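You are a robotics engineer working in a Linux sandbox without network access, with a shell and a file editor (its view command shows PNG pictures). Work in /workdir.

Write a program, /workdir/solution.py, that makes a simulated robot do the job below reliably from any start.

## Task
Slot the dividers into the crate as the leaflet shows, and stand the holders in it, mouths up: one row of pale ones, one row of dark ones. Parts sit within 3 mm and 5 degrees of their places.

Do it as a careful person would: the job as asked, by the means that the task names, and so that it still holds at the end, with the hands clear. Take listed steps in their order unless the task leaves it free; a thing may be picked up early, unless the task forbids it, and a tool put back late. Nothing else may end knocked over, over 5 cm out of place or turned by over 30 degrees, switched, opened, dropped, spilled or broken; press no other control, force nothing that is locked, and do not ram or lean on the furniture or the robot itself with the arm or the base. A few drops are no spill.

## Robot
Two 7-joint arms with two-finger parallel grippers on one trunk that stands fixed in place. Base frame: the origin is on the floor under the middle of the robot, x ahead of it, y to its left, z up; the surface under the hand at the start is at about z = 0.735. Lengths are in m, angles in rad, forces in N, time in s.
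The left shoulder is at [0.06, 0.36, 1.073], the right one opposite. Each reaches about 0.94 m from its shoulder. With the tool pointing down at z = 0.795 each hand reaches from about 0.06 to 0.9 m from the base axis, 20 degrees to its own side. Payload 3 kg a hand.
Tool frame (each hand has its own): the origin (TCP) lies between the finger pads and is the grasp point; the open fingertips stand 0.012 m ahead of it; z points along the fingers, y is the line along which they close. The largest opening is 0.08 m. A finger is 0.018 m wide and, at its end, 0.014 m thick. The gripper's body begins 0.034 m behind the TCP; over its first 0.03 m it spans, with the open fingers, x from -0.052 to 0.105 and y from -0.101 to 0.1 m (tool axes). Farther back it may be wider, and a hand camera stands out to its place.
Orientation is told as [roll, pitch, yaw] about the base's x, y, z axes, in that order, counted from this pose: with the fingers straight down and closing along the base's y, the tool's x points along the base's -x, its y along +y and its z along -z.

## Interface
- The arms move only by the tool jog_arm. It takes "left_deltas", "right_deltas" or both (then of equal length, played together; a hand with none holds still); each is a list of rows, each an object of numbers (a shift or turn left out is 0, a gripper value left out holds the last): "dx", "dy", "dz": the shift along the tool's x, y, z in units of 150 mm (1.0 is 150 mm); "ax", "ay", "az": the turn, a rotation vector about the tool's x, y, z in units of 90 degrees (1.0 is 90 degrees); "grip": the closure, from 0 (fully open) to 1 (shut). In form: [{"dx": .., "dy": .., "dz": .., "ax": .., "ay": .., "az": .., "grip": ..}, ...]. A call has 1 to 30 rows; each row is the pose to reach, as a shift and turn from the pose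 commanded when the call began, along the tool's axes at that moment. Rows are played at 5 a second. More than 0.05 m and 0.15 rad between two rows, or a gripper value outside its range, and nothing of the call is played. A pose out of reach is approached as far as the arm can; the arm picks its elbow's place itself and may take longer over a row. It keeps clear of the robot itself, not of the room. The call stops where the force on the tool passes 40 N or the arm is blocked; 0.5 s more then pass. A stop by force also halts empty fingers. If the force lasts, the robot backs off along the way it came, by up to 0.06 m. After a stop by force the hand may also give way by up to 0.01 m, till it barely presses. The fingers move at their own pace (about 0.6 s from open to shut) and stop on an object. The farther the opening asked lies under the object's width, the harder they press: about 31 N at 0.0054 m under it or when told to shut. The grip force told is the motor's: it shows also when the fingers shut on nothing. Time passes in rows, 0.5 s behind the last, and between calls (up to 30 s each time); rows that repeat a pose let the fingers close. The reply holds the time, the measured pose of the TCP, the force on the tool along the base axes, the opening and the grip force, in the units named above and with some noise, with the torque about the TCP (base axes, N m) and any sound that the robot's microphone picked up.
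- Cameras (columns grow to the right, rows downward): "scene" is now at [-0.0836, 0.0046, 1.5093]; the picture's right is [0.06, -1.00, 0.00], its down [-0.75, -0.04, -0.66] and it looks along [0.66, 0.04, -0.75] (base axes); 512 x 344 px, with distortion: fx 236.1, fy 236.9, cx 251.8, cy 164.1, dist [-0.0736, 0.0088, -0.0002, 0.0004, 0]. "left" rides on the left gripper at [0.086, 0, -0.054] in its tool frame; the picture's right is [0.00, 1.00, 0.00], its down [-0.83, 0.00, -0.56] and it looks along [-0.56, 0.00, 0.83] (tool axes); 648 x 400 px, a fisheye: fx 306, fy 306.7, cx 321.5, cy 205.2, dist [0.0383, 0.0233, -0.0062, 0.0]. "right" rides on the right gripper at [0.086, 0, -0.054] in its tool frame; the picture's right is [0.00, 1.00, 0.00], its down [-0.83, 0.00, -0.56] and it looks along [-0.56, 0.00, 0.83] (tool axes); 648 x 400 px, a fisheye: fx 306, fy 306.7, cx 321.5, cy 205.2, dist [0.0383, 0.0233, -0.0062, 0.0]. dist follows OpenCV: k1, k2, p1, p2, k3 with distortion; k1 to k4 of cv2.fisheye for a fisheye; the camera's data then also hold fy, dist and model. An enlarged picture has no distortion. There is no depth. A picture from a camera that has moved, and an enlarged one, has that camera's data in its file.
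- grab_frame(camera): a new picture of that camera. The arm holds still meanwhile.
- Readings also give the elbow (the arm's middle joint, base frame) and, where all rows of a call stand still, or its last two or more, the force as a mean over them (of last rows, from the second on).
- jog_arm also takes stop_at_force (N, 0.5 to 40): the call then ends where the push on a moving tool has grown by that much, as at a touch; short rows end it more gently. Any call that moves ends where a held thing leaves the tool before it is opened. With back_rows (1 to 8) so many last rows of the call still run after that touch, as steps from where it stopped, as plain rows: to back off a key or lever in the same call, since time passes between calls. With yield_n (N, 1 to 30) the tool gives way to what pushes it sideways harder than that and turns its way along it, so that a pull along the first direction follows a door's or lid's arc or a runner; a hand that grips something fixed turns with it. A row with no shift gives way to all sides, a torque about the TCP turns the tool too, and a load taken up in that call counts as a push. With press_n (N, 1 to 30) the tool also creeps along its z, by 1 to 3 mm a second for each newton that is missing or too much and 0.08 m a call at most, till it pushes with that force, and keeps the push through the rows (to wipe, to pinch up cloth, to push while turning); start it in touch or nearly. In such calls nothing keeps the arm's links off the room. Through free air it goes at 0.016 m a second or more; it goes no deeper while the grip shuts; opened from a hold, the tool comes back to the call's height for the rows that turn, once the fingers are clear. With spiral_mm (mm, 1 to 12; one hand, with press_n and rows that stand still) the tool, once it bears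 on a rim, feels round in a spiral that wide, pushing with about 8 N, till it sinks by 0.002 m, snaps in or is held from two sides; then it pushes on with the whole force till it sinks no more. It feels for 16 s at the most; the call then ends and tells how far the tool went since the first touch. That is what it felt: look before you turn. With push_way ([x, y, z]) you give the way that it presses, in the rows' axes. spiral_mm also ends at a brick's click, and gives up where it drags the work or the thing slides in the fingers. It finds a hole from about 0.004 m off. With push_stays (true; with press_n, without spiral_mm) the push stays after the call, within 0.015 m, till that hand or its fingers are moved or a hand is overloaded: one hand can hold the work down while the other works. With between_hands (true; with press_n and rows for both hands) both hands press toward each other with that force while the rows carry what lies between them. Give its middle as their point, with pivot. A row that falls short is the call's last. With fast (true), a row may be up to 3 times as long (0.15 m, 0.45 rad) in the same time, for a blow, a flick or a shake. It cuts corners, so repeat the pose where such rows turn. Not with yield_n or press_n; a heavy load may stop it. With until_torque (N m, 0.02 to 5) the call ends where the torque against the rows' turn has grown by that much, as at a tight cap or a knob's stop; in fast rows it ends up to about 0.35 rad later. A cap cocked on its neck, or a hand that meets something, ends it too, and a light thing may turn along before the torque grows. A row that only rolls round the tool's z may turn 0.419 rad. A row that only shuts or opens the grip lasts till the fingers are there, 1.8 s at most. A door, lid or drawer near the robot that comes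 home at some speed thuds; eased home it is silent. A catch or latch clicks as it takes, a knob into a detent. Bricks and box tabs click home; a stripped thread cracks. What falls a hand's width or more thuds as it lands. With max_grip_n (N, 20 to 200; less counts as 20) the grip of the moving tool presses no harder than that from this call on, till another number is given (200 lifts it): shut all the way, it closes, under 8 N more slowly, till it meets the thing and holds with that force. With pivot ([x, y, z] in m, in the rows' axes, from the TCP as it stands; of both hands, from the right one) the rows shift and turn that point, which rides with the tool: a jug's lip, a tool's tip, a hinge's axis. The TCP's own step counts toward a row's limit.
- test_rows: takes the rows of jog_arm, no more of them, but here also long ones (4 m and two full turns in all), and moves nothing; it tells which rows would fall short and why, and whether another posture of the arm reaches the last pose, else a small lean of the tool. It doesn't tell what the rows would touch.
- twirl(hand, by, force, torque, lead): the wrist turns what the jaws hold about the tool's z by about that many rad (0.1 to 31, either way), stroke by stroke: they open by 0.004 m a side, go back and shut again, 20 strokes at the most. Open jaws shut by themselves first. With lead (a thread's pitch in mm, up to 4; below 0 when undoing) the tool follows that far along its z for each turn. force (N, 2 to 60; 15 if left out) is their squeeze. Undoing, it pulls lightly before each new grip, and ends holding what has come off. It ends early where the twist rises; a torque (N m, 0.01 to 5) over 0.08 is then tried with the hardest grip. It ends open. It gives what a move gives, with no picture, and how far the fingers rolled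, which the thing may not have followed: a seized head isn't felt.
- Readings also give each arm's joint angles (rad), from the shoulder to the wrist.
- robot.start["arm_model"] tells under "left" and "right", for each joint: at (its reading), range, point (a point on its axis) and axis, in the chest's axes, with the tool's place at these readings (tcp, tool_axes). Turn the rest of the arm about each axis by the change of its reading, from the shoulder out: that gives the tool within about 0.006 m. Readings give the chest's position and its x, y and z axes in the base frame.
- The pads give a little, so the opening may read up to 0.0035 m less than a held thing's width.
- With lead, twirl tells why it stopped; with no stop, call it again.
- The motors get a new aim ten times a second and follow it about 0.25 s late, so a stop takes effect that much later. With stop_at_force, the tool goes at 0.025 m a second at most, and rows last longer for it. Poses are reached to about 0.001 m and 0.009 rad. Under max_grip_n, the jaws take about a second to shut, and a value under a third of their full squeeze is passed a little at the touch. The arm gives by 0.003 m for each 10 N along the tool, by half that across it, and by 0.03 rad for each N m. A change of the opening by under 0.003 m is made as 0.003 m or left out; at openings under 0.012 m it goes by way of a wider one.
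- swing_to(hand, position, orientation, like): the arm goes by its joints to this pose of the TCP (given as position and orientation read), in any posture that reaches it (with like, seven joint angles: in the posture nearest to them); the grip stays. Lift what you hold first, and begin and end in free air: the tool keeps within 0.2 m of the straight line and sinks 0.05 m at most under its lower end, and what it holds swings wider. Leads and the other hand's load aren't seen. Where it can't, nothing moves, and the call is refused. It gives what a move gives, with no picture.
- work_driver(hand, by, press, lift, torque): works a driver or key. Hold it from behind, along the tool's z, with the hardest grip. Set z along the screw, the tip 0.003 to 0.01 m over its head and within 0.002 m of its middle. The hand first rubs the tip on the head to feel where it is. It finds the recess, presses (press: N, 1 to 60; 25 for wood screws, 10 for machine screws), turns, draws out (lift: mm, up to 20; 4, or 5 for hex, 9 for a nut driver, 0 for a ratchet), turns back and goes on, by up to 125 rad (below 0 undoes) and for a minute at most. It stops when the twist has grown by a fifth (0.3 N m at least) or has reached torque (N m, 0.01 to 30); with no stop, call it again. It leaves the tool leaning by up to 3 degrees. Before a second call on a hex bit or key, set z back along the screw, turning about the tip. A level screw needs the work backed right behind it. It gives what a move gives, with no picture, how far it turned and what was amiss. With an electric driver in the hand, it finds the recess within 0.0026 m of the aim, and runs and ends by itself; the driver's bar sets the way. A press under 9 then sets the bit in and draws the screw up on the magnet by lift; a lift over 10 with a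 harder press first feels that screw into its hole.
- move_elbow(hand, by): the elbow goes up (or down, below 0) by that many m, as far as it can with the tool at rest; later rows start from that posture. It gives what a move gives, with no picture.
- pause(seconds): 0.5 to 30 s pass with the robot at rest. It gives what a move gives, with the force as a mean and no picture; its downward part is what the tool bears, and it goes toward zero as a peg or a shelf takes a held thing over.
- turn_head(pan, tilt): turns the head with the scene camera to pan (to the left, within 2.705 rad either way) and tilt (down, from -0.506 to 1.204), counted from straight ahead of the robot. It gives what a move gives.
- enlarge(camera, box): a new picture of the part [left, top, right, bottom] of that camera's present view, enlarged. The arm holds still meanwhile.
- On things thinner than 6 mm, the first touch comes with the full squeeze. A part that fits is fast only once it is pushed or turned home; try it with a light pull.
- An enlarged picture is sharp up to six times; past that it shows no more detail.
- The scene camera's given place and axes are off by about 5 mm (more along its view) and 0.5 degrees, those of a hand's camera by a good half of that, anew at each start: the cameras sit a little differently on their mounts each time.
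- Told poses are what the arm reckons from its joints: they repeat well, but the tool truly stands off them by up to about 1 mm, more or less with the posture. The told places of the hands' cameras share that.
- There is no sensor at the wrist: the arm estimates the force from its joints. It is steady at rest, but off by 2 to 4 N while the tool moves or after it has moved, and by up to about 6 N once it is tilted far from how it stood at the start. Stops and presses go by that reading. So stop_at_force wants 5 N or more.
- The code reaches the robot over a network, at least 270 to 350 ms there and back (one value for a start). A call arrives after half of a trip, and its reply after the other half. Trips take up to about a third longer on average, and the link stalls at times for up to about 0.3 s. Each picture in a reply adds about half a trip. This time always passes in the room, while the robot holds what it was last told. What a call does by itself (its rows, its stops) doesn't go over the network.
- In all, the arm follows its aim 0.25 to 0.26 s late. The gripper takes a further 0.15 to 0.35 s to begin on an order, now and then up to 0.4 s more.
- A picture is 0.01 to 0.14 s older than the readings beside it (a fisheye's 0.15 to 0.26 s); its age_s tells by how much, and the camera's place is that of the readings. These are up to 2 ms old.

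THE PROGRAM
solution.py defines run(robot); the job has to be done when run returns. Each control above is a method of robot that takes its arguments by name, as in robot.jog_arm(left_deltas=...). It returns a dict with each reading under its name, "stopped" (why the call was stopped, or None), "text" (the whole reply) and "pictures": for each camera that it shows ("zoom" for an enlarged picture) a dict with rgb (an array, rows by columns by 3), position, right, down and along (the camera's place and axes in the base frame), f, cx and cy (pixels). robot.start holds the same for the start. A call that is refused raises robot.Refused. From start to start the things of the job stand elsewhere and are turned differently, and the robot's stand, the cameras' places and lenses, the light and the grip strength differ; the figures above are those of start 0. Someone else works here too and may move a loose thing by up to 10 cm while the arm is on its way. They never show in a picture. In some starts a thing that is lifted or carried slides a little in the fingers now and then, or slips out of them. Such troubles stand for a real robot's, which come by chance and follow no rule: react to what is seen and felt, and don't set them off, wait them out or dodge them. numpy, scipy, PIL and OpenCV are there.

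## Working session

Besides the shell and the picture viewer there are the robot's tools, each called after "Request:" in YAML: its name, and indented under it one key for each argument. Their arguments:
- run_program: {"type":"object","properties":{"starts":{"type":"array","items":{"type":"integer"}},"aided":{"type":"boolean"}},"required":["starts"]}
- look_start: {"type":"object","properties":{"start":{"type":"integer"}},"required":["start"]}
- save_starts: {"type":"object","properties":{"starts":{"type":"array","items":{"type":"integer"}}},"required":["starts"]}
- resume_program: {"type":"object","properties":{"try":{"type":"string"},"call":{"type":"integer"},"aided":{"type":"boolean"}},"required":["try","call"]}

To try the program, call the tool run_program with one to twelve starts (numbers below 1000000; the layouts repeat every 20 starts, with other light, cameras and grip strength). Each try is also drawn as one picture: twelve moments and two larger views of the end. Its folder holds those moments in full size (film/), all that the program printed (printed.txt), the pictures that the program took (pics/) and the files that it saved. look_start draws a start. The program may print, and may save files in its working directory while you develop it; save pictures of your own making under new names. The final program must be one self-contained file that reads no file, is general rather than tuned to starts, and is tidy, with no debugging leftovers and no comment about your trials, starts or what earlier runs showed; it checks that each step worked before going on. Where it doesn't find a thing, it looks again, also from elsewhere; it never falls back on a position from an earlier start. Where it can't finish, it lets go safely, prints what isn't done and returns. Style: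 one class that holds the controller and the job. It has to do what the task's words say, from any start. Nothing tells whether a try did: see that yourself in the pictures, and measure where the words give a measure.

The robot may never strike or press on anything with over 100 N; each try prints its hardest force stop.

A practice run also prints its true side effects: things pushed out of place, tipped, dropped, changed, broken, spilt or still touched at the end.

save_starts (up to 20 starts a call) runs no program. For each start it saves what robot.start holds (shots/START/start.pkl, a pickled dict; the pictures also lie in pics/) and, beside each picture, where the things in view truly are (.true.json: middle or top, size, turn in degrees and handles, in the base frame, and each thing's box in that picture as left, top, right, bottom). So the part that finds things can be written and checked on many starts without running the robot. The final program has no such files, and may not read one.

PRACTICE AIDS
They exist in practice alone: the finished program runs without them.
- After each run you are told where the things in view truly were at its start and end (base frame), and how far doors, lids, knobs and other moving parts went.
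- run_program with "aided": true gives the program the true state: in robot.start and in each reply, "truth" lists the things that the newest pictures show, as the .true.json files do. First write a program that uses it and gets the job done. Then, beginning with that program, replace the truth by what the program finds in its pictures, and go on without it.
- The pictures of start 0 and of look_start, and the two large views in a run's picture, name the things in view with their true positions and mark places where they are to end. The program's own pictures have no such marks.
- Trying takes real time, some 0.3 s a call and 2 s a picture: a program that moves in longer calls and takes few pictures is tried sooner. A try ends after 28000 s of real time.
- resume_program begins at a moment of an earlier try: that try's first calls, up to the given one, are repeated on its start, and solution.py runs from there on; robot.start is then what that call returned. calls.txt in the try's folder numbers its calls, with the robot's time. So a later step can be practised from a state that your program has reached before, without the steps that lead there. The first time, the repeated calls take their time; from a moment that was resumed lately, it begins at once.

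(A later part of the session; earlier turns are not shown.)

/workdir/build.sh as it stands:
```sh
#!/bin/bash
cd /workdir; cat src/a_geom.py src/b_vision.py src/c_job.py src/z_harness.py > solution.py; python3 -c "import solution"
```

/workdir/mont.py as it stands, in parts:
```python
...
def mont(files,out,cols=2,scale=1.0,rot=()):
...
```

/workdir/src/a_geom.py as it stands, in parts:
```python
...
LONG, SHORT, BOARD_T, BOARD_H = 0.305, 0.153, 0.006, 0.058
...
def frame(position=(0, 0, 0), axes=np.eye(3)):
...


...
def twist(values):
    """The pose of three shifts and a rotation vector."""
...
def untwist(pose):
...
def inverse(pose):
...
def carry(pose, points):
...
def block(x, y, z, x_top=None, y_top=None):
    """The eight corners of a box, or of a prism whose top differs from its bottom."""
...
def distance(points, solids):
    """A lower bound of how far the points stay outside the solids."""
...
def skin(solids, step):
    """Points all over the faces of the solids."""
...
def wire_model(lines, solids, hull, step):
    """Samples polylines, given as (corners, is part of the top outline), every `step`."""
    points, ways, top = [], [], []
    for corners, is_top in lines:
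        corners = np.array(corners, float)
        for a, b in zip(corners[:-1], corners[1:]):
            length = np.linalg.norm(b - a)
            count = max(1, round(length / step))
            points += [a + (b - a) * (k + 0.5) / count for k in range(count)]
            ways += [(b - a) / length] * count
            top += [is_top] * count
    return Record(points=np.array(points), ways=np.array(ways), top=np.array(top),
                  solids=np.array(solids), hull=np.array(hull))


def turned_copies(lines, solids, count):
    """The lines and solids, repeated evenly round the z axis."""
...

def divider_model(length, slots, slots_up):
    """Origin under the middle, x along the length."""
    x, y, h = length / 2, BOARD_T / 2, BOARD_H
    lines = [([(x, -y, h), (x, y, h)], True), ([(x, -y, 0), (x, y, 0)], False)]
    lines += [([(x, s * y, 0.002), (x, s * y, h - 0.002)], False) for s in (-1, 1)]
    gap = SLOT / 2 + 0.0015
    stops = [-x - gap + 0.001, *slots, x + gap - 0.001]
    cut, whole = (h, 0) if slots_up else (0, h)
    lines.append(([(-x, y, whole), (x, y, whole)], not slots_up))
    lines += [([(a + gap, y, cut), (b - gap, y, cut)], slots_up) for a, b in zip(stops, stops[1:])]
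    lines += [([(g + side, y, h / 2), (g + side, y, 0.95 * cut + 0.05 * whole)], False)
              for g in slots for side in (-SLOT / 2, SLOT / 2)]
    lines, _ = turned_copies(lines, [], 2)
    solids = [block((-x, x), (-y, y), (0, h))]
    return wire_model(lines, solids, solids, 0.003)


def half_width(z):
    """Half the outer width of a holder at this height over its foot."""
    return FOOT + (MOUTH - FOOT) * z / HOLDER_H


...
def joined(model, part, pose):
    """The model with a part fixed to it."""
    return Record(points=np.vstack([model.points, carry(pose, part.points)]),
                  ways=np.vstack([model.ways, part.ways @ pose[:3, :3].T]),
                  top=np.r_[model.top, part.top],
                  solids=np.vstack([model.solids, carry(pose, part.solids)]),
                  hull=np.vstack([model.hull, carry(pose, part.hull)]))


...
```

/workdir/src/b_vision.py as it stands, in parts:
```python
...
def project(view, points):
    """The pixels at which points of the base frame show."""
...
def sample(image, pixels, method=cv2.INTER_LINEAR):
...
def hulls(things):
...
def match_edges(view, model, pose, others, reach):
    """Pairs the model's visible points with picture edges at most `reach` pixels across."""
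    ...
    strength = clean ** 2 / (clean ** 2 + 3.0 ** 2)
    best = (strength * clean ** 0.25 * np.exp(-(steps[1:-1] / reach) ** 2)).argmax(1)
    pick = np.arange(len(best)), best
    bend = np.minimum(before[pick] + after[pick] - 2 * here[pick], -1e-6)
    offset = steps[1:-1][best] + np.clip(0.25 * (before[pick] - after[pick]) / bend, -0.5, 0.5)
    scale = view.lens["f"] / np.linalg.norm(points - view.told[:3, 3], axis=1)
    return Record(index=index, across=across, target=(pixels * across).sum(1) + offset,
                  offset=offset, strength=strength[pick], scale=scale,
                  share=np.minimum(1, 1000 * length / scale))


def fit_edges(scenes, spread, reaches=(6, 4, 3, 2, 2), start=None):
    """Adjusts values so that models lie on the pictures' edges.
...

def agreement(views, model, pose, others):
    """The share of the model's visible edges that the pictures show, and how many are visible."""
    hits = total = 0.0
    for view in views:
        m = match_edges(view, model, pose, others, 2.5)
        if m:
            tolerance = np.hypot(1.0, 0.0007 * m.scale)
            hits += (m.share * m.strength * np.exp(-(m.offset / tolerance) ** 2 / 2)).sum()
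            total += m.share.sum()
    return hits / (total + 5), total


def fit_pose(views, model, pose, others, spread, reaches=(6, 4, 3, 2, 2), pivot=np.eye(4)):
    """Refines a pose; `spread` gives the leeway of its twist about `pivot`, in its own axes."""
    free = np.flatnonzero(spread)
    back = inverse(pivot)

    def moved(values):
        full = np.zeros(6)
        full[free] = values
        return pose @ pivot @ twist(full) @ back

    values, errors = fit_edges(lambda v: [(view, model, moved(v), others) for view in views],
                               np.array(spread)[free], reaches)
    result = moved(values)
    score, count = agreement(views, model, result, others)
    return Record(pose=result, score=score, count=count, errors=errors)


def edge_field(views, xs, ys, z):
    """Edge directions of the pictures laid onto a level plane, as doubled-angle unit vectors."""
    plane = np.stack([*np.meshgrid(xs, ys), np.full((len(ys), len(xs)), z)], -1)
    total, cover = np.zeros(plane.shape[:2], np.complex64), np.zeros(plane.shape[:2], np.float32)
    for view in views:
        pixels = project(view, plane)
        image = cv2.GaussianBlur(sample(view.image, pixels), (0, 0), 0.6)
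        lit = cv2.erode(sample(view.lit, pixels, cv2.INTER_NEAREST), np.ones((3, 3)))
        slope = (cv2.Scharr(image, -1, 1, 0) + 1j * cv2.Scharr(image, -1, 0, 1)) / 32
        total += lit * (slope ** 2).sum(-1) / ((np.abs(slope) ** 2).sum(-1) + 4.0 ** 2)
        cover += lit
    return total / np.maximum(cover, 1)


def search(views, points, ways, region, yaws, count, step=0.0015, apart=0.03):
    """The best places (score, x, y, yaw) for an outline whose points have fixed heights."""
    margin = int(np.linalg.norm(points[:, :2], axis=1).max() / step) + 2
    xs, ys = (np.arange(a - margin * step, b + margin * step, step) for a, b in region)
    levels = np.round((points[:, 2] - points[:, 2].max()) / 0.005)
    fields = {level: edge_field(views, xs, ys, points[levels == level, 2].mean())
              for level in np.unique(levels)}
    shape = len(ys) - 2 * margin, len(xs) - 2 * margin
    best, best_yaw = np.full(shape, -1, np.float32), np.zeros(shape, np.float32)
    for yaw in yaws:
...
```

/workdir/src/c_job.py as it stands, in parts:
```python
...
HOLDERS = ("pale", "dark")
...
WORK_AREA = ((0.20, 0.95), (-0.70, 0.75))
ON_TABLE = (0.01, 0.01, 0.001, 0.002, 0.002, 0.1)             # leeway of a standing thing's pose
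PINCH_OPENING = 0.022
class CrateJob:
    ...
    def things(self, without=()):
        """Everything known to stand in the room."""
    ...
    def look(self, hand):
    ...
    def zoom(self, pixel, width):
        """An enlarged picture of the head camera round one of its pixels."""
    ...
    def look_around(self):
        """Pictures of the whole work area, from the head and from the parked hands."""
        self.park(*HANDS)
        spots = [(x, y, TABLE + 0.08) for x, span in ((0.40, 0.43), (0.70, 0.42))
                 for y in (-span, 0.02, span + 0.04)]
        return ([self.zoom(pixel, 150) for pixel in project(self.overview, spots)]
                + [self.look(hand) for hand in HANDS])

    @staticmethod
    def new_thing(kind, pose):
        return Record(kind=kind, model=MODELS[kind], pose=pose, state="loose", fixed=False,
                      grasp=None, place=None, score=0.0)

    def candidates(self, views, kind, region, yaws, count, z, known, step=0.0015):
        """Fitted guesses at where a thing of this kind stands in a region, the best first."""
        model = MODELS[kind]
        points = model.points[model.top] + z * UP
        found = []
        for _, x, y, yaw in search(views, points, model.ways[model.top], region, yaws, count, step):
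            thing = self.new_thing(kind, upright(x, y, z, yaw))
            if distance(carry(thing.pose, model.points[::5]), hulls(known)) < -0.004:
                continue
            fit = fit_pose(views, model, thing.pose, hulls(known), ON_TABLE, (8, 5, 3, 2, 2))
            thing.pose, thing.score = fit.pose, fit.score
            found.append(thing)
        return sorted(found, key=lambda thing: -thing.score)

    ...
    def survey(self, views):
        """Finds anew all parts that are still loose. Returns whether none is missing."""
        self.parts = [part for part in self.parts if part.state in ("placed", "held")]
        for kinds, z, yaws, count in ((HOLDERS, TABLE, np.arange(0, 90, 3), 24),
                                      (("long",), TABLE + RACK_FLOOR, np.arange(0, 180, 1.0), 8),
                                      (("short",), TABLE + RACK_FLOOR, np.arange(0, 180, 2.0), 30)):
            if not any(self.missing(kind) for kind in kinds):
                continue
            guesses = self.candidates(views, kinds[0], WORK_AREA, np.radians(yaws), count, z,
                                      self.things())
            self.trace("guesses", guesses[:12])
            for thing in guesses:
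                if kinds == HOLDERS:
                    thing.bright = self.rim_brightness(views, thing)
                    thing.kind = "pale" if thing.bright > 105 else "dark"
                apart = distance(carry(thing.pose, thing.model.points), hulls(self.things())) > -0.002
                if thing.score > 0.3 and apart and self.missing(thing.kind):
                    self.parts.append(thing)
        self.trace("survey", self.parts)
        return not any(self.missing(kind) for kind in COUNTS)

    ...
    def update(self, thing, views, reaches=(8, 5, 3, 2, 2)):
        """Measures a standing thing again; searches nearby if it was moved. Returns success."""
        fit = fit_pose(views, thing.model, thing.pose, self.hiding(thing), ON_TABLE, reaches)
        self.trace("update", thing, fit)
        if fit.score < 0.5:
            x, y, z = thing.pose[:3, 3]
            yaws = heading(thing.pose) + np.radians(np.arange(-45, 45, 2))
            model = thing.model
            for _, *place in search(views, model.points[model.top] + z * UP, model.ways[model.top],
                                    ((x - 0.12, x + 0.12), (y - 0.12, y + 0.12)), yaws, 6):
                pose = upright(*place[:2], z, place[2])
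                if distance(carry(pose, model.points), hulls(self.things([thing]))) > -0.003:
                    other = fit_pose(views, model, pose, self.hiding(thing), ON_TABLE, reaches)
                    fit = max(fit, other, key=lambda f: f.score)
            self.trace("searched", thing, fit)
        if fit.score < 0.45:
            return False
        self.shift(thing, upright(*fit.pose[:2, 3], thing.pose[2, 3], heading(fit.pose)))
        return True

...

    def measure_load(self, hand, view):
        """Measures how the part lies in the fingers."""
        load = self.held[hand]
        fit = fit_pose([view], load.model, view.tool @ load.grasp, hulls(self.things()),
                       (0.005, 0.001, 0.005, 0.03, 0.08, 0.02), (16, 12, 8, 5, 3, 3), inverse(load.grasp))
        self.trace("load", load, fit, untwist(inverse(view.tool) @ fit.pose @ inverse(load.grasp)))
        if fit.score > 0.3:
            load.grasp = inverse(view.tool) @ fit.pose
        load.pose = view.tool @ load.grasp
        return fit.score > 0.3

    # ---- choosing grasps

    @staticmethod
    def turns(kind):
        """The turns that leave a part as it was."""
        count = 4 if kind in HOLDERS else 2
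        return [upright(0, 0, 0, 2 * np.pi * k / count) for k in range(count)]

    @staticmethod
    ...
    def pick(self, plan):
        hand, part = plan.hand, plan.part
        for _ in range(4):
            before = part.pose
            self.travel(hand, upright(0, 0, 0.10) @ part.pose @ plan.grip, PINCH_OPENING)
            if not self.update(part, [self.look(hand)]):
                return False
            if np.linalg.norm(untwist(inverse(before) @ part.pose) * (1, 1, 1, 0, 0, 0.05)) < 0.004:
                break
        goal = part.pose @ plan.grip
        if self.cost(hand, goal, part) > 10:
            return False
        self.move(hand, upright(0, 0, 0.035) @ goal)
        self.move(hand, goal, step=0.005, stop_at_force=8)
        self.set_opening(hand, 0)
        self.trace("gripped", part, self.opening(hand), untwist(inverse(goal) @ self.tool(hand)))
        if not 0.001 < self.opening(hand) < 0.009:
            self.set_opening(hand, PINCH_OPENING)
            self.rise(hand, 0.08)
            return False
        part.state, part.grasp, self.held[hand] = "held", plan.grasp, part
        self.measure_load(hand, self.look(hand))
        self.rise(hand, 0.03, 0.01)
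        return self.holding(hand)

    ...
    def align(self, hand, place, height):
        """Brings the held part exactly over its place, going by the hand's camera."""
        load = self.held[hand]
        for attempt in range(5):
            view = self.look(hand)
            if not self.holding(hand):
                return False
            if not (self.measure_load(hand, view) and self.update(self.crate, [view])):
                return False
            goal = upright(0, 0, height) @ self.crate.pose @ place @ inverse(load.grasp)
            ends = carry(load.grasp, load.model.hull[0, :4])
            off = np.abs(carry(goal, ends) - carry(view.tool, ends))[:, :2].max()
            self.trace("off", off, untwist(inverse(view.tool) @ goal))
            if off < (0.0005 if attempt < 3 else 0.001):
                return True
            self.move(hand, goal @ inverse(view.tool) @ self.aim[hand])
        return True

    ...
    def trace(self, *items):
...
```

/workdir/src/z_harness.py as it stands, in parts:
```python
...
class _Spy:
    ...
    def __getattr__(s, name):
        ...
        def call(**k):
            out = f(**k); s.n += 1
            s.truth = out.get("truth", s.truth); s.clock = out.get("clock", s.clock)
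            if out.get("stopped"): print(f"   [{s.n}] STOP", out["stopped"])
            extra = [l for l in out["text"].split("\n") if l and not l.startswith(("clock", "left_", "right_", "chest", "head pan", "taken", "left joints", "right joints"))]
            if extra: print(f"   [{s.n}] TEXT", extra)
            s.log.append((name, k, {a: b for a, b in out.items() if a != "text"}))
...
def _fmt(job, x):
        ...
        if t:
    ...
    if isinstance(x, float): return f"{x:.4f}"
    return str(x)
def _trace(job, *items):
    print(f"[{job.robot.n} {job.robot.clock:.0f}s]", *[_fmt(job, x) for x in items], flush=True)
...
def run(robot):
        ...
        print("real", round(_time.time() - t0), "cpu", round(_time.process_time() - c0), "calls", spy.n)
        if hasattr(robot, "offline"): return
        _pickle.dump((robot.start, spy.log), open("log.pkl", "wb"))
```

```bash
cd /workdir && grep -v TEXT runs/005_start2/printed.txt | grep -v "^      " | cut -c1-200 | sed -n '18,52p'; python3 -c "
import pickle
from mont import *
st,L=pickle.load(open('runs/005_start2/log.pkl','rb'))
ims=[]
for i,(n,k,r) in enumerate(L):
    t=[t for t in r['truth'] if t['name'].startswith('long')]
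    if 32<i<68: print(i+1,n,r.get('clock'),r.get('right_position'),r.get('right_opening'),r.get('right_grip_force'),t and (t[0]['centre'],t[0]['tilt']))
for i in (33,37,55,58): 
    if L[i][2]['pictures']: ims.append(list(L[i][2]['pictures'].values())[0]['rgb'])
print([i for i,l in enumerate(L) if l[0]=='grab_frame'])
"
```

```text
[50 99s] survey 
[50 99s] truth
   TRUTH [('carry', [0.537, -0.025, 0.77], -97.0, 0), ('long ', [0.386, -0.001, 0.772], -90.0, 2), ('short', [0.59, -0.25, 0.772], 0.0, 0), ('short', [0.59, -0.305, 0.772], 0.0, 0), ('short', [0.59, -
[50 99s] plan long(0.387,-0.001,0.767 y90.0 l0.0 s0.70 err 0.6,0.2,-5.0 -0.0d t2) right 2.1985
[52 123s] update long(0.387,-0.001,0.767 y90.0 l0.0 s0.70 err 0.6,0.2,-5.0 -0.0d t2) fit[s0.89 n73 e[6.5, 0.2, 1.0, 2.0, 2.0, 2.0]]
[54 127s] update long(0.387,-0.005,0.767 y89.9 l0.0 s0.70 err 0.8,-4.0,-5.0 -0.1d t2) fit[s0.86 n141 e[3.3, 0.2, 1.0, 2.0, 2.0, 1.6]]
[56 131s] update long(0.386,-0.012,0.767 y89.9 l0.0 s0.70 err 0.2,-11.2,-5.0 -0.1d t2) fit[s0.85 n99 e[4.0, 0.2, 1.0, 2.0, 2.0, 2.0]]
[58 135s] update long(0.386,-0.019,0.767 y89.9 l0.0 s0.70 err 0.5,-18.2,-5.0 -0.1d t2) fit[s0.84 n103 e[6.6, 0.2, 1.0, 2.0, 2.0, 2.0]]
[61 142s] gripped long(0.386,-0.027,0.767 y89.8 l0.0 s0.70 err 0.4,-26.2,-5.0 -0.2d t0) 0.0057 m[0.0, 0.8, 0.1, -2.0, 3.0, -2.9]
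[62 142s] load long(0.386,-0.027,0.767 y89.8 l0.0 s0.70 err 0.4,-26.2,-5.0 -0.2d t0) fit[s0.53 n32 e[3.0, 0.5, 3.7, 29.2, 60.0, 8.4]] m[0.5, 1.1, -0.8, 8.3, 4.2, 3.3]
[65 149s] load long(0.386,-0.028,0.768 y89.8 l0.6 s0.70 err -156.5,-28.8,-71.1 6.8d t1) fit[s0.78 n36 e[3.8, 0.4, 3.0, 28.8, 51.9, 5.9]] m[0.9, 0.3, 1.5, 3.4, -26.8, -0.3]
[65 149s] update crate(0.537,-0.025,0.763 y-97.1 l0.1 s0.62 err -0.2,-0.4,-7.1 -0.1d t0) fit[s0.85 n411 e[0.2, 0.1, 0.1, 1.8, 1.3, 1.1]]
[65 149s] off 0.0018 m[-1.7, 1.6, -1.5, -6.4, 26.3, 0.3]
[67 151s] load long(0.538,-0.026,0.833 y82.9 l1.6 s0.70 err -2.4,-29.3,-6.7 -0.1d t2) fit[s0.76 n36 e[3.6, 0.4, 3.0, 29.1, 51.8, 5.9]] m[0.9, 0.1, 0.1, 0.7, -4.4, -0.5]
[67 151s] update crate(0.536,-0.025,0.763 y-97.1 l0.0 s0.62 err -1.0,0.1,-7.1 -0.1d t0) fit[s0.85 n410 e[0.2, 0.1, 0.1, 1.8, 1.3, 1.1]]
[67 151s] off 0.0003 m[-0.2, 0.0, -0.4, 4.5, 2.5, -0.4]
   [68] STOP stopped in row 17 (right hand): the force on the tool changed by as much as was asked; the commanded pose now lies on the row's line, as far along as the tool got
[68 156s] lowered stopped in row 17 (right hand): the force on the tool changed by as much as was asked; the commanded pose now lies on the row's line, as far along as the tool got 0.0285 [-0.2, 0.4, 
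[71 162s] load long(0.536,-0.025,0.834 y82.9 l0.3 s0.70 err -4.3,-32.0,-12.5 -0.1d t12) fit[s0.56 n40 e[3.5, 0.4, 3.2, 29.2, 67.8, 7.7]] m[-0.0, 0.2, 3.2, 2.5, -47.5, -10.0]
[71 162s] update crate(0.536,-0.025,0.763 y-97.1 l0.0 s0.62 err -1.2,0.1,-7.1 -0.1d t0) fit[s0.84 n410 e[0.2, 0.1, 0.1, 1.8, 1.3, 1.1]]
[71 162s] off 0.0026 m[0.5, -0.6, -3.5, -10.3, 41.0, 11.3]
[73 164s] load long(0.536,-0.024,0.831 y83.5 l2.4 s0.70 err -5.9,-29.6,-17.7 1.5d t10) fit[s0.72 n43 e[3.0, 0.4, 3.4, 29.3, 61.2, 7.3]] m[-0.6, 0.1, 2.7, -0.5, -61.0, 4.3]
[73 164s] update crate(0.536,-0.025,0.763 y-97.1 l0.0 s0.62 err -0.8,-0.0,-7.1 -0.1d t0) fit[s0.84 n413 e[0.2, 0.1, 0.1, 1.8, 1.4, 1.1]]
[73 164s] off 0.0038 m[0.2, 0.7, -2.7, 2.8, 61.7, -3.0]
[75 166s] load long(0.537,-0.024,0.832 y82.6 l3.5 s0.70 err -4.0,-28.7,-17.9 0.6d t7) fit[s0.76 n42 e[3.4, 0.4, 3.4, 29.2, 58.5, 7.4]] m[-0.7, 0.0, 0.8, 0.2, -28.5, 0.9]
[75 166s] update crate(0.536,-0.025,0.763 y-97.1 l0.0 s0.62 err -0.8,-0.3,-7.1 -0.1d t0) fit[s0.83 n417 e[0.2, 0.1, 0.1, 1.8, 1.4, 1.0]]
[75 166s] off 0.0030 m[1.0, -0.6, -0.7, -0.5, 33.5, -5.2]
[77 169s] load long(0.536,-0.024,0.834 y82.6 l1.9 s0.70 err -5.1,-27.6,-15.9 -0.4d t5) fit[s0.78 n44 e[3.5, 0.3, 3.4, 29.0, 56.4, 7.3]] m[-0.5, -0.0, -0.4, 0.2, -13.0, 0.4]
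[77 169s] update crate(0.536,-0.026,0.763 y-97.1 l0.0 s0.62 err -0.8,-0.5,-7.1 -0.1d t0) fit[s0.82 n419 e[0.2, 0.1, 0.1, 1.8, 1.4, 1.0]]
[77 169s] off 0.0015 m[0.6, 0.7, 0.6, 1.6, 14.3, 3.1]
[79 171s] load long(0.537,-0.025,0.835 y83.1 l0.8 s0.70 err -3.2,-27.9,-13.6 0.1d t4) fit[s0.80 n43 e[3.6, 0.3, 3.4, 28.9, 56.6, 7.5]] m[-0.4, -0.0, -0.5, 0.3, -10.2, 0.2]
[79 171s] update crate(0.536,-0.026,0.763 y-97.1 l0.0 s0.62 err -1.0,-0.9,-7.1 -0.1d t0) fit[s0.81 n418 e[0.2, 0.1, 0.1, 1.8, 1.4, 1.0]]
[79 171s] off 0.0016 m[1.0, -0.3, 0.8, -1.9, 6.7, 1.6]
   [81] STOP stopped in row 18 (right hand): the force on the tool changed by as much as was asked; the commanded pose now lies on the row's line, as far along as the tool got
[81 177s] lowered stopped in row 18 (right hand): the force on the tool changed by as much as was asked; the commanded pose now lies on the row's line, as far along as the tool got 0.0219 [0.7, 0.7, -Traceback (most recent call last):
  File "<string>", line 4, in <module>
    st,L=pickle.load(open('runs/005_start2/log.pkl','rb'))
                     ~~~~^^^^^^^^^^^^^^^^^^^^^^^^^^^^^^^^
FileNotFoundError: [Errno 2] No such file or directory: 'runs/005_start2/log.pkl'
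```

```bash
cd /workdir && ls runs/005_start2/pics | grep right.png | tr '\n' ' '; python3 - <<'E'
import glob
from mont import *
f=sorted(glob.glob('runs/005_start2/pics/*right.png'))
mont([f[6],f[7],f[14],f[-1]],'tmp/g.png',2,1.0)
E
```

```text
000_right.png 011_right.png 023_right.png 026_right.png 028_right.png 038_right.png 041_right.png 046_right.png 050_right.png 060_right.png 063_right.png 065_right.png 068_right.png 070_right.png 075_right.png 079_right.png 081_right.png 086_right.png 088_right.png 090_right.png 093_right.png 095_right.png 101_right.png 103_right.png 106_right.png 108_right.png 110_right.png 116_right.png 118_right.png 121_right.png 123_right.png 
```

View /workdir/tmp/g.png

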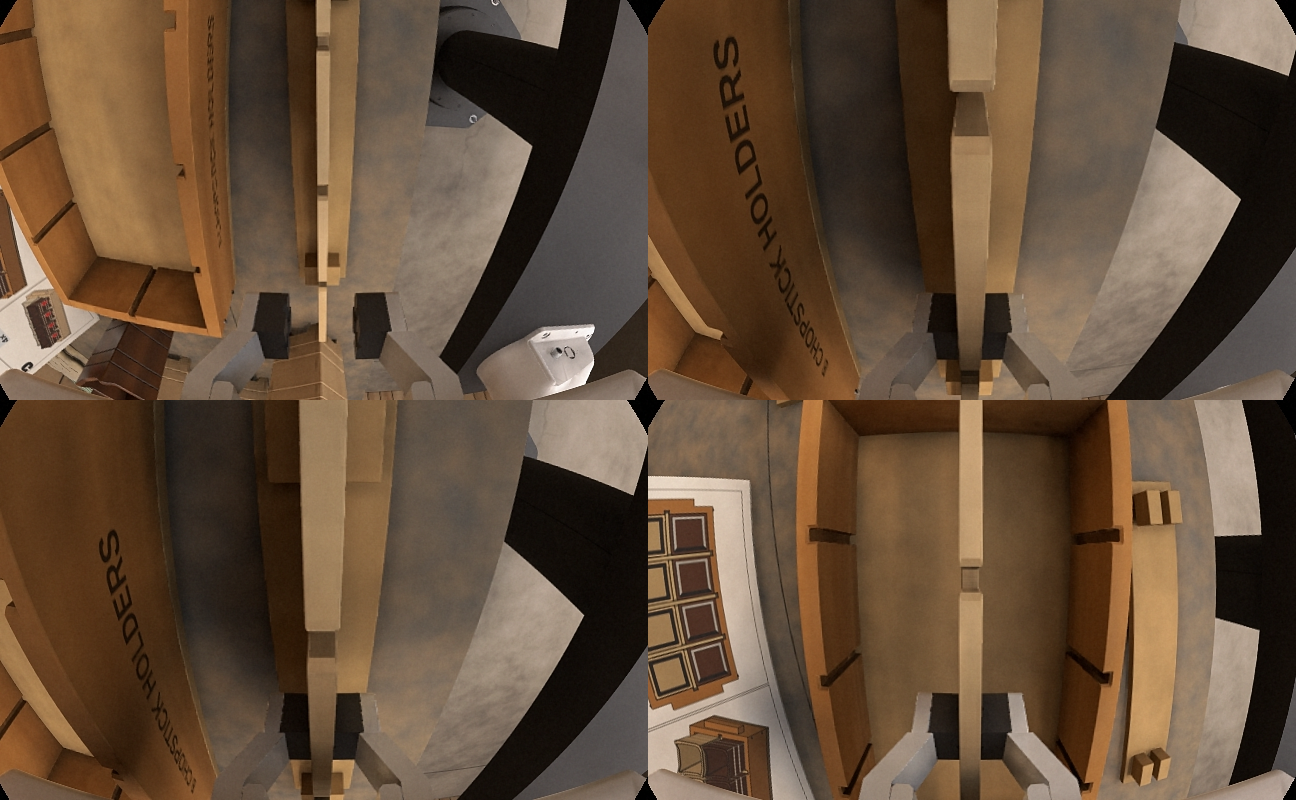

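```bash
cd /workdir && python3 - <<'E'
import re
s=open('src/a_geom.py').read()
a=s.index('def divider_model'); b=s.index('def half_width')
s=s[:a]+'''def divider_model(length, slots, slots_up):
    """Origin under the middle, x along the length."""
    x, y, h, gap, bevel = length / 2, BOARD_T / 2, BOARD_H, 0.0033, 0.002
    cut, whole, inner = (h, 0, h - bevel) if slots_up else (0, h, bevel)
    stops = [-x - gap, *slots, x + gap]
    teeth = [(a + gap, b - gap) for a, b in zip(stops, stops[1:])]
    sides = [g + s * gap for g in slots for s in (-1, 1)]
    lines = [([(x, s * y, bevel), (x, s * y, h)], False) for s in (-1, 1)]
    lines.append(([(-x, y, whole), (x, y, whole)], not slots_up))
    lines += [([(a + bevel, y, cut), (b - bevel, y, cut)], slots_up) for a, b in teeth]
    lines += [([(side, y, h / 2), (side, y, inner)], False) for side in sides]
    crossings = [(x, h), (x, bevel)] + [(side, z) for side in sides[1::2] for z in (inner, h / 2)]
    lines += [([(at, t, z) for t in np.linspace(-0.0022, 0.0022, 5)], z == h) for at, z in crossings]
    lines, _ = turned_copies(lines, [], 2)
    solids = [block((-x, x), (-y, y), sorted((whole, h / 2)))]
    solids += [block(tooth, (-y, y), sorted((h / 2 + 0.01 * (whole - cut), inner))) for tooth in teeth]
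    solids += [block((a + bevel, b - bevel), (-y, y), (0, h)) for a, b in teeth]
    return wire_model(lines, solids, [block((-x, x), (-y, y), (0, h))], 0.003)


'''+s[b:]
s=s.replace('''    points, ways, top = [], [], []
''','''    points, ways, spans, top = [], [], [], []
''').replace('''            top += [is_top] * count
''','''            spans += [length / count] * count
            top += [is_top] * count
''').replace('''ways=np.array(ways), top=np.array(top),
                  solids=''','''ways=np.array(ways), spans=np.array(spans),
                  top=np.array(top), solids=''').replace('top=np.r_[model.top, part.top],','spans=np.r_[model.spans, part.spans], top=np.r_[model.top, part.top],')
open('src/a_geom.py','w').write(s)
s=open('src/b_vision.py').read()
s=s.replace("share=np.minimum(1, 1000 * length / scale))","share=np.minimum(1, 1000 * length * np.minimum(1 / scale, model.spans[index] / 2)))")
a=s.index('def fit_pose'); b=s.index('def edge_field')
s=s[:a]+'''def fit_pose(views, model, pose, others, spread, reaches=(6, 4, 3, 2, 2), pivot=np.eye(4)):
    """Refines a pose; `spread` gives the leeway of its twist about `pivot`, in the pivot's axes.

    Where the first picture is a hand's, those of other cameras may be off against it a little.
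    """
    free = np.flatnonzero(spread)
    back = inverse(pivot)
    first = views[0].camera
    guests = sorted({view.camera for view in views} - {first}) if first != "scene" else []

    def moved(values):
        full = np.zeros(6)
        full[free] = values[:len(free)]
        return pose @ pivot @ twist(full) @ back

    def scenes(values):
        shifts = dict(zip(guests, values[len(free):].reshape(-1, 3)))
        return [(view, model, frame(shifts.get(view.camera, 0)) @ moved(values), others)
                for view in views]

    values, errors = fit_edges(scenes, [*np.array(spread)[free], *[0.0008] * 3 * len(guests)], reaches)
    score, count = agreement(scenes(values))
    return Record(pose=moved(values), score=score, count=count, errors=errors[:len(free)])


def scan(view, model, poses, chosen, blur):
    """Rough scores of many poses: how well the chosen model points lie along picture edges."""
    slope = view.du + 1j * view.dv
    field = view.lit * (slope ** 2).sum(-1) / ((np.abs(slope) ** 2).sum(-1) + 3.0 ** 2)
    field = cv2.GaussianBlur(np.dstack([field.real, field.imag]).astype(np.float32), (0, 0), blur)
    ends = np.stack([model.points[chosen], model.points[chosen] + 0.001 * model.ways[chosen]])
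    scores = []
    for batch in np.array_split(poses, len(poses) // 2000 + 1):
        a, b = (project(view, p @ batch[:, :3, :3].transpose(0, 2, 1) + batch[:, None, :3, 3])
                for p in ends)
        way = (b - a) @ (1, 1j)
        scores.append(-(sample(field, a) @ (1, -1j) * way ** 2 / (np.abs(way) ** 2 + 1e-3)).real.mean(1))
    return np.concatenate(scores)


'''+s[b:]
a=s.index('def agreement'); b=s.index('def fit_pose')
s=s[:a]+'''def agreement(scenes):
    """The share of the visible model edges that the pictures show, and how many are visible."""
    hits = total = 0.0
    for scene in scenes:
        m = match_edges(*scene, 2.5)
        if m:
            tolerance = np.hypot(1.0, 0.0005 * m.scale)
            hits += (m.share * m.strength * np.exp(-(m.offset / tolerance) ** 2 / 2)).sum()
            total += m.share.sum()
    return hits / (total + 5), total


'''+s[b:]
open('src/b_vision.py','w').write(s)

s=open('src/c_job.py').read()
s=s.replace("ON_TABLE = (0.01, 0.01, 0.001, 0.002, 0.002, 0.1)             # leeway of a standing thing's pose","FLAT = (0.01, 0.01, 0, 0, 0, 0.1)                             # leeway of a standing thing's pose\nNEARLY_FLAT = (0.01, 0.01, 0.0005, 0.002, 0.002, 0.1)")
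s=s.replace('''            if distance(carry(thing.pose, model.points[::5]), hulls(known)) < -0.004:
                continue
            fit = fit_pose(views, model, thing.pose, hulls(known), ON_TABLE, (8, 5, 3, 2, 2))''','''            if not self.stands_free(thing, thing.pose, known):
                continue
            fit = fit_pose(views, model, thing.pose, hulls(known), FLAT, (8, 5, 3, 2, 2))''')
s=s.replace("ON_TABLE","NEARLY_FLAT")
s=s.replace('''    def candidates(self''','''    @staticmethod
    def stands_free(thing, pose, others):
        gap = 0.003 if thing.kind in ("long", "short") else -0.004
        return distance(carry(pose, skin(thing.model.hull, 0.01)), hulls(others)) > gap

    def candidates(self''')
s=s.replace('''                apart = distance(carry(thing.pose, thing.model.points), hulls(self.things())) > -0.002
''','''                apart = self.stands_free(thing, thing.pose, self.things())
''')
s=s.replace("if distance(carry(pose, model.points), hulls(self.things([thing]))) > -0.003:","if self.stands_free(thing, pose, self.things([thing])):")
s=s.replace('''self.trace("guesses", guesses[:12])''','''self.trace("guesses", " ".join(f"{g.score:.2f}" for g in guesses))''')
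s=s.replace('''        self.trace("survey", self.parts)\n''','')
a=s.index('    def measure_load'); b=s.index('    # ---- choosing')
s=s[:a]+'''    def zoom_on(self, thing, width=86):
        middle = carry(thing.pose, thing.model.hull.reshape(-1, 3).mean(0))
        return self.zoom(project(self.overview, middle), width)

    def measure_load(self, hand, views):
        """Measures how the part lies in the fingers. Returns how far it has slid, or None."""
        load, tool = self.held[hand], views[0].tool
        fit = fit_pose(views, load.model, tool @ load.grasp, hulls(self.things()),
                       (0.003, 0.001, 0.002, 0.03, 0.02, 0.02), (16, 12, 8, 5, 3, 3), inverse(load.grasp))
        self.trace("load", load, fit, untwist(inverse(tool) @ fit.pose @ inverse(load.grasp)))
        before = carry(load.grasp, load.model.hull[0])
        if fit.score > 0.3:
            load.grasp = inverse(tool) @ fit.pose
        load.pose = tool @ load.grasp
        self.trace("  now", load)
        return np.abs(carry(load.grasp, load.model.hull[0]) - before).max() if fit.score > 0.3 else None

'''+s[b:]
s=s.replace('''            if not self.update(part, [self.look(hand)]):''','''            views = [self.look(hand)] + ([] if part.kind in HOLDERS else [self.zoom_on(part, 110)])
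            if not self.update(part, views):''')
s=s.replace('''        self.measure_load(hand, self.look(hand))
        self.rise''','''        self.measure_load(hand, [self.look(hand)])
        self.rise''')
s=s.replace('''            if not (self.measure_load(hand, view) and self.update(self.crate, [view])):''','''            load.pose = view.tool @ load.grasp
            views = [view] + ([] if load.kind in HOLDERS else [self.zoom_on(load, 100)])
            if self.measure_load(hand, views) is None or not self.update(self.crate, [view]):''')
open('src/c_job.py','w').write(s)
s=open('src/z_harness.py').read()
s=s.replace('''        if hasattr(robot, "offline"): return\n''','').replace('''            if out.get("stopped"): print(f"   [{s.n}] STOP", out["stopped"])\n''','').replace('if extra: print(f"   [{s.n}] TEXT", extra)','if extra: print(f"   [{s.n}] TEXT", [e.split("; the commanded")[0] for e in extra])')
s=s.replace('''    return str(x)
''','''    return str(x)[:40] if items_short(x) else str(x)
def items_short(x): return isinstance(x, str) and x.startswith("stopped")
''').replace('''        _pickle.dump(''','''        for l in spy.log:
            for p in l[2]["pictures"].values(): p["rgb"] = cv2.imencode(".png", p["rgb"])[1]
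        print("." * 2500)
        _pickle.dump(''')
open('src/z_harness.py','w').write(s)
E
./build.sh
```

```text
(no output)
```

Request:
run_program:
  starts: [4]
  aided: true

```text
start 4: the program crashed; ended at 11 s after 10 calls; force stops 0; side effects: none; picture: runs/006_start4/film.png
truly, at the start (base frame, m): carrying crate middle [0.601, 0.077, 0.77], turned -75.0 degrees; long divider middle [0.385, 0.1, 0.772], turned -90.0 degrees; short divider middle [0.59, -0.15, 0.772], turned 0.0 degrees; short divider middle [0.59, -0.205, 0.772], turned 0.0 degrees; short divider middle [0.59, -0.26, 0.772], turned 0.0 degrees; bare holder middle [0.429, 0.374, 0.794], turned -12.0 degrees; bare holder middle [0.568, 0.56, 0.794], turned -97.0 degrees; bare holder middle [0.736, 0.359, 0.794], turned -71.0 degrees; bare holder middle [0.428, -0.227, 0.794], turned -14.0 degrees; stained holder middle [0.453, 0.566, 0.794], turned 108.0 degrees; stained holder middle [0.628, 0.341, 0.794], turned -165.0 degrees; stained holder middle [0.731, 0.476, 0.794], turned 34.0 degrees; stained holder middle [0.404, -0.111, 0.794], turned -2.0 degrees; leaflet middle [0.872, 0.007, 0.868], turned -93.0 degrees
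truly, at the end (base frame, m): carrying crate middle [0.601, 0.077, 0.77], turned -75.0 degrees; long divider middle [0.385, 0.1, 0.772], turned -90.0 degrees; short divider middle [0.59, -0.15, 0.772], turned 0.0 degrees; short divider middle [0.59, -0.205, 0.772], turned 0.0 degrees; short divider middle [0.59, -0.26, 0.772], turned 0.0 degrees; bare holder middle [0.429, 0.374, 0.794], turned -12.0 degrees; bare holder middle [0.568, 0.56, 0.794], turned -97.0 degrees; bare holder middle [0.736, 0.359, 0.794], turned -71.0 degrees; bare holder middle [0.428, -0.227, 0.794], turned -14.0 degrees; stained holder middle [0.453, 0.566, 0.794], turned 108.0 degrees; stained holder middle [0.628, 0.341, 0.794], turned -165.0 degrees; stained holder middle [0.731, 0.476, 0.794], turned 34.0 degrees; stained holder middle [0.404, -0.111, 0.794], turned -2.0 degrees
...................................................................................................................................................................................................................................................................................................................................................................................................................................................................................................................................................................................................................................................................................................................................................................................................................................................................................................................................................................................................................................................................................................................................................................................................................................................................................................................................................................................................................................................................................................................................................................................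..........................................................................................................................................................................................................................................................................................................................................................................
Traceback (most recent call last):
  File "solution.py", line 1061, in run
    job.run()
    ~~~~~~~^^
  File "solution.py", line 989, in run
    close = self.study_crate()
  File "solution.py", line 750, in study_crate
    yaw = heading(self.crate.pose) + np.pi / 2 - SIDE[hand] * (quarter * 1.45 - 0.2)
                  ^^^^^^^^^^^^^^^
AttributeError: 'NoneType' object has no attribute 'pose'
```

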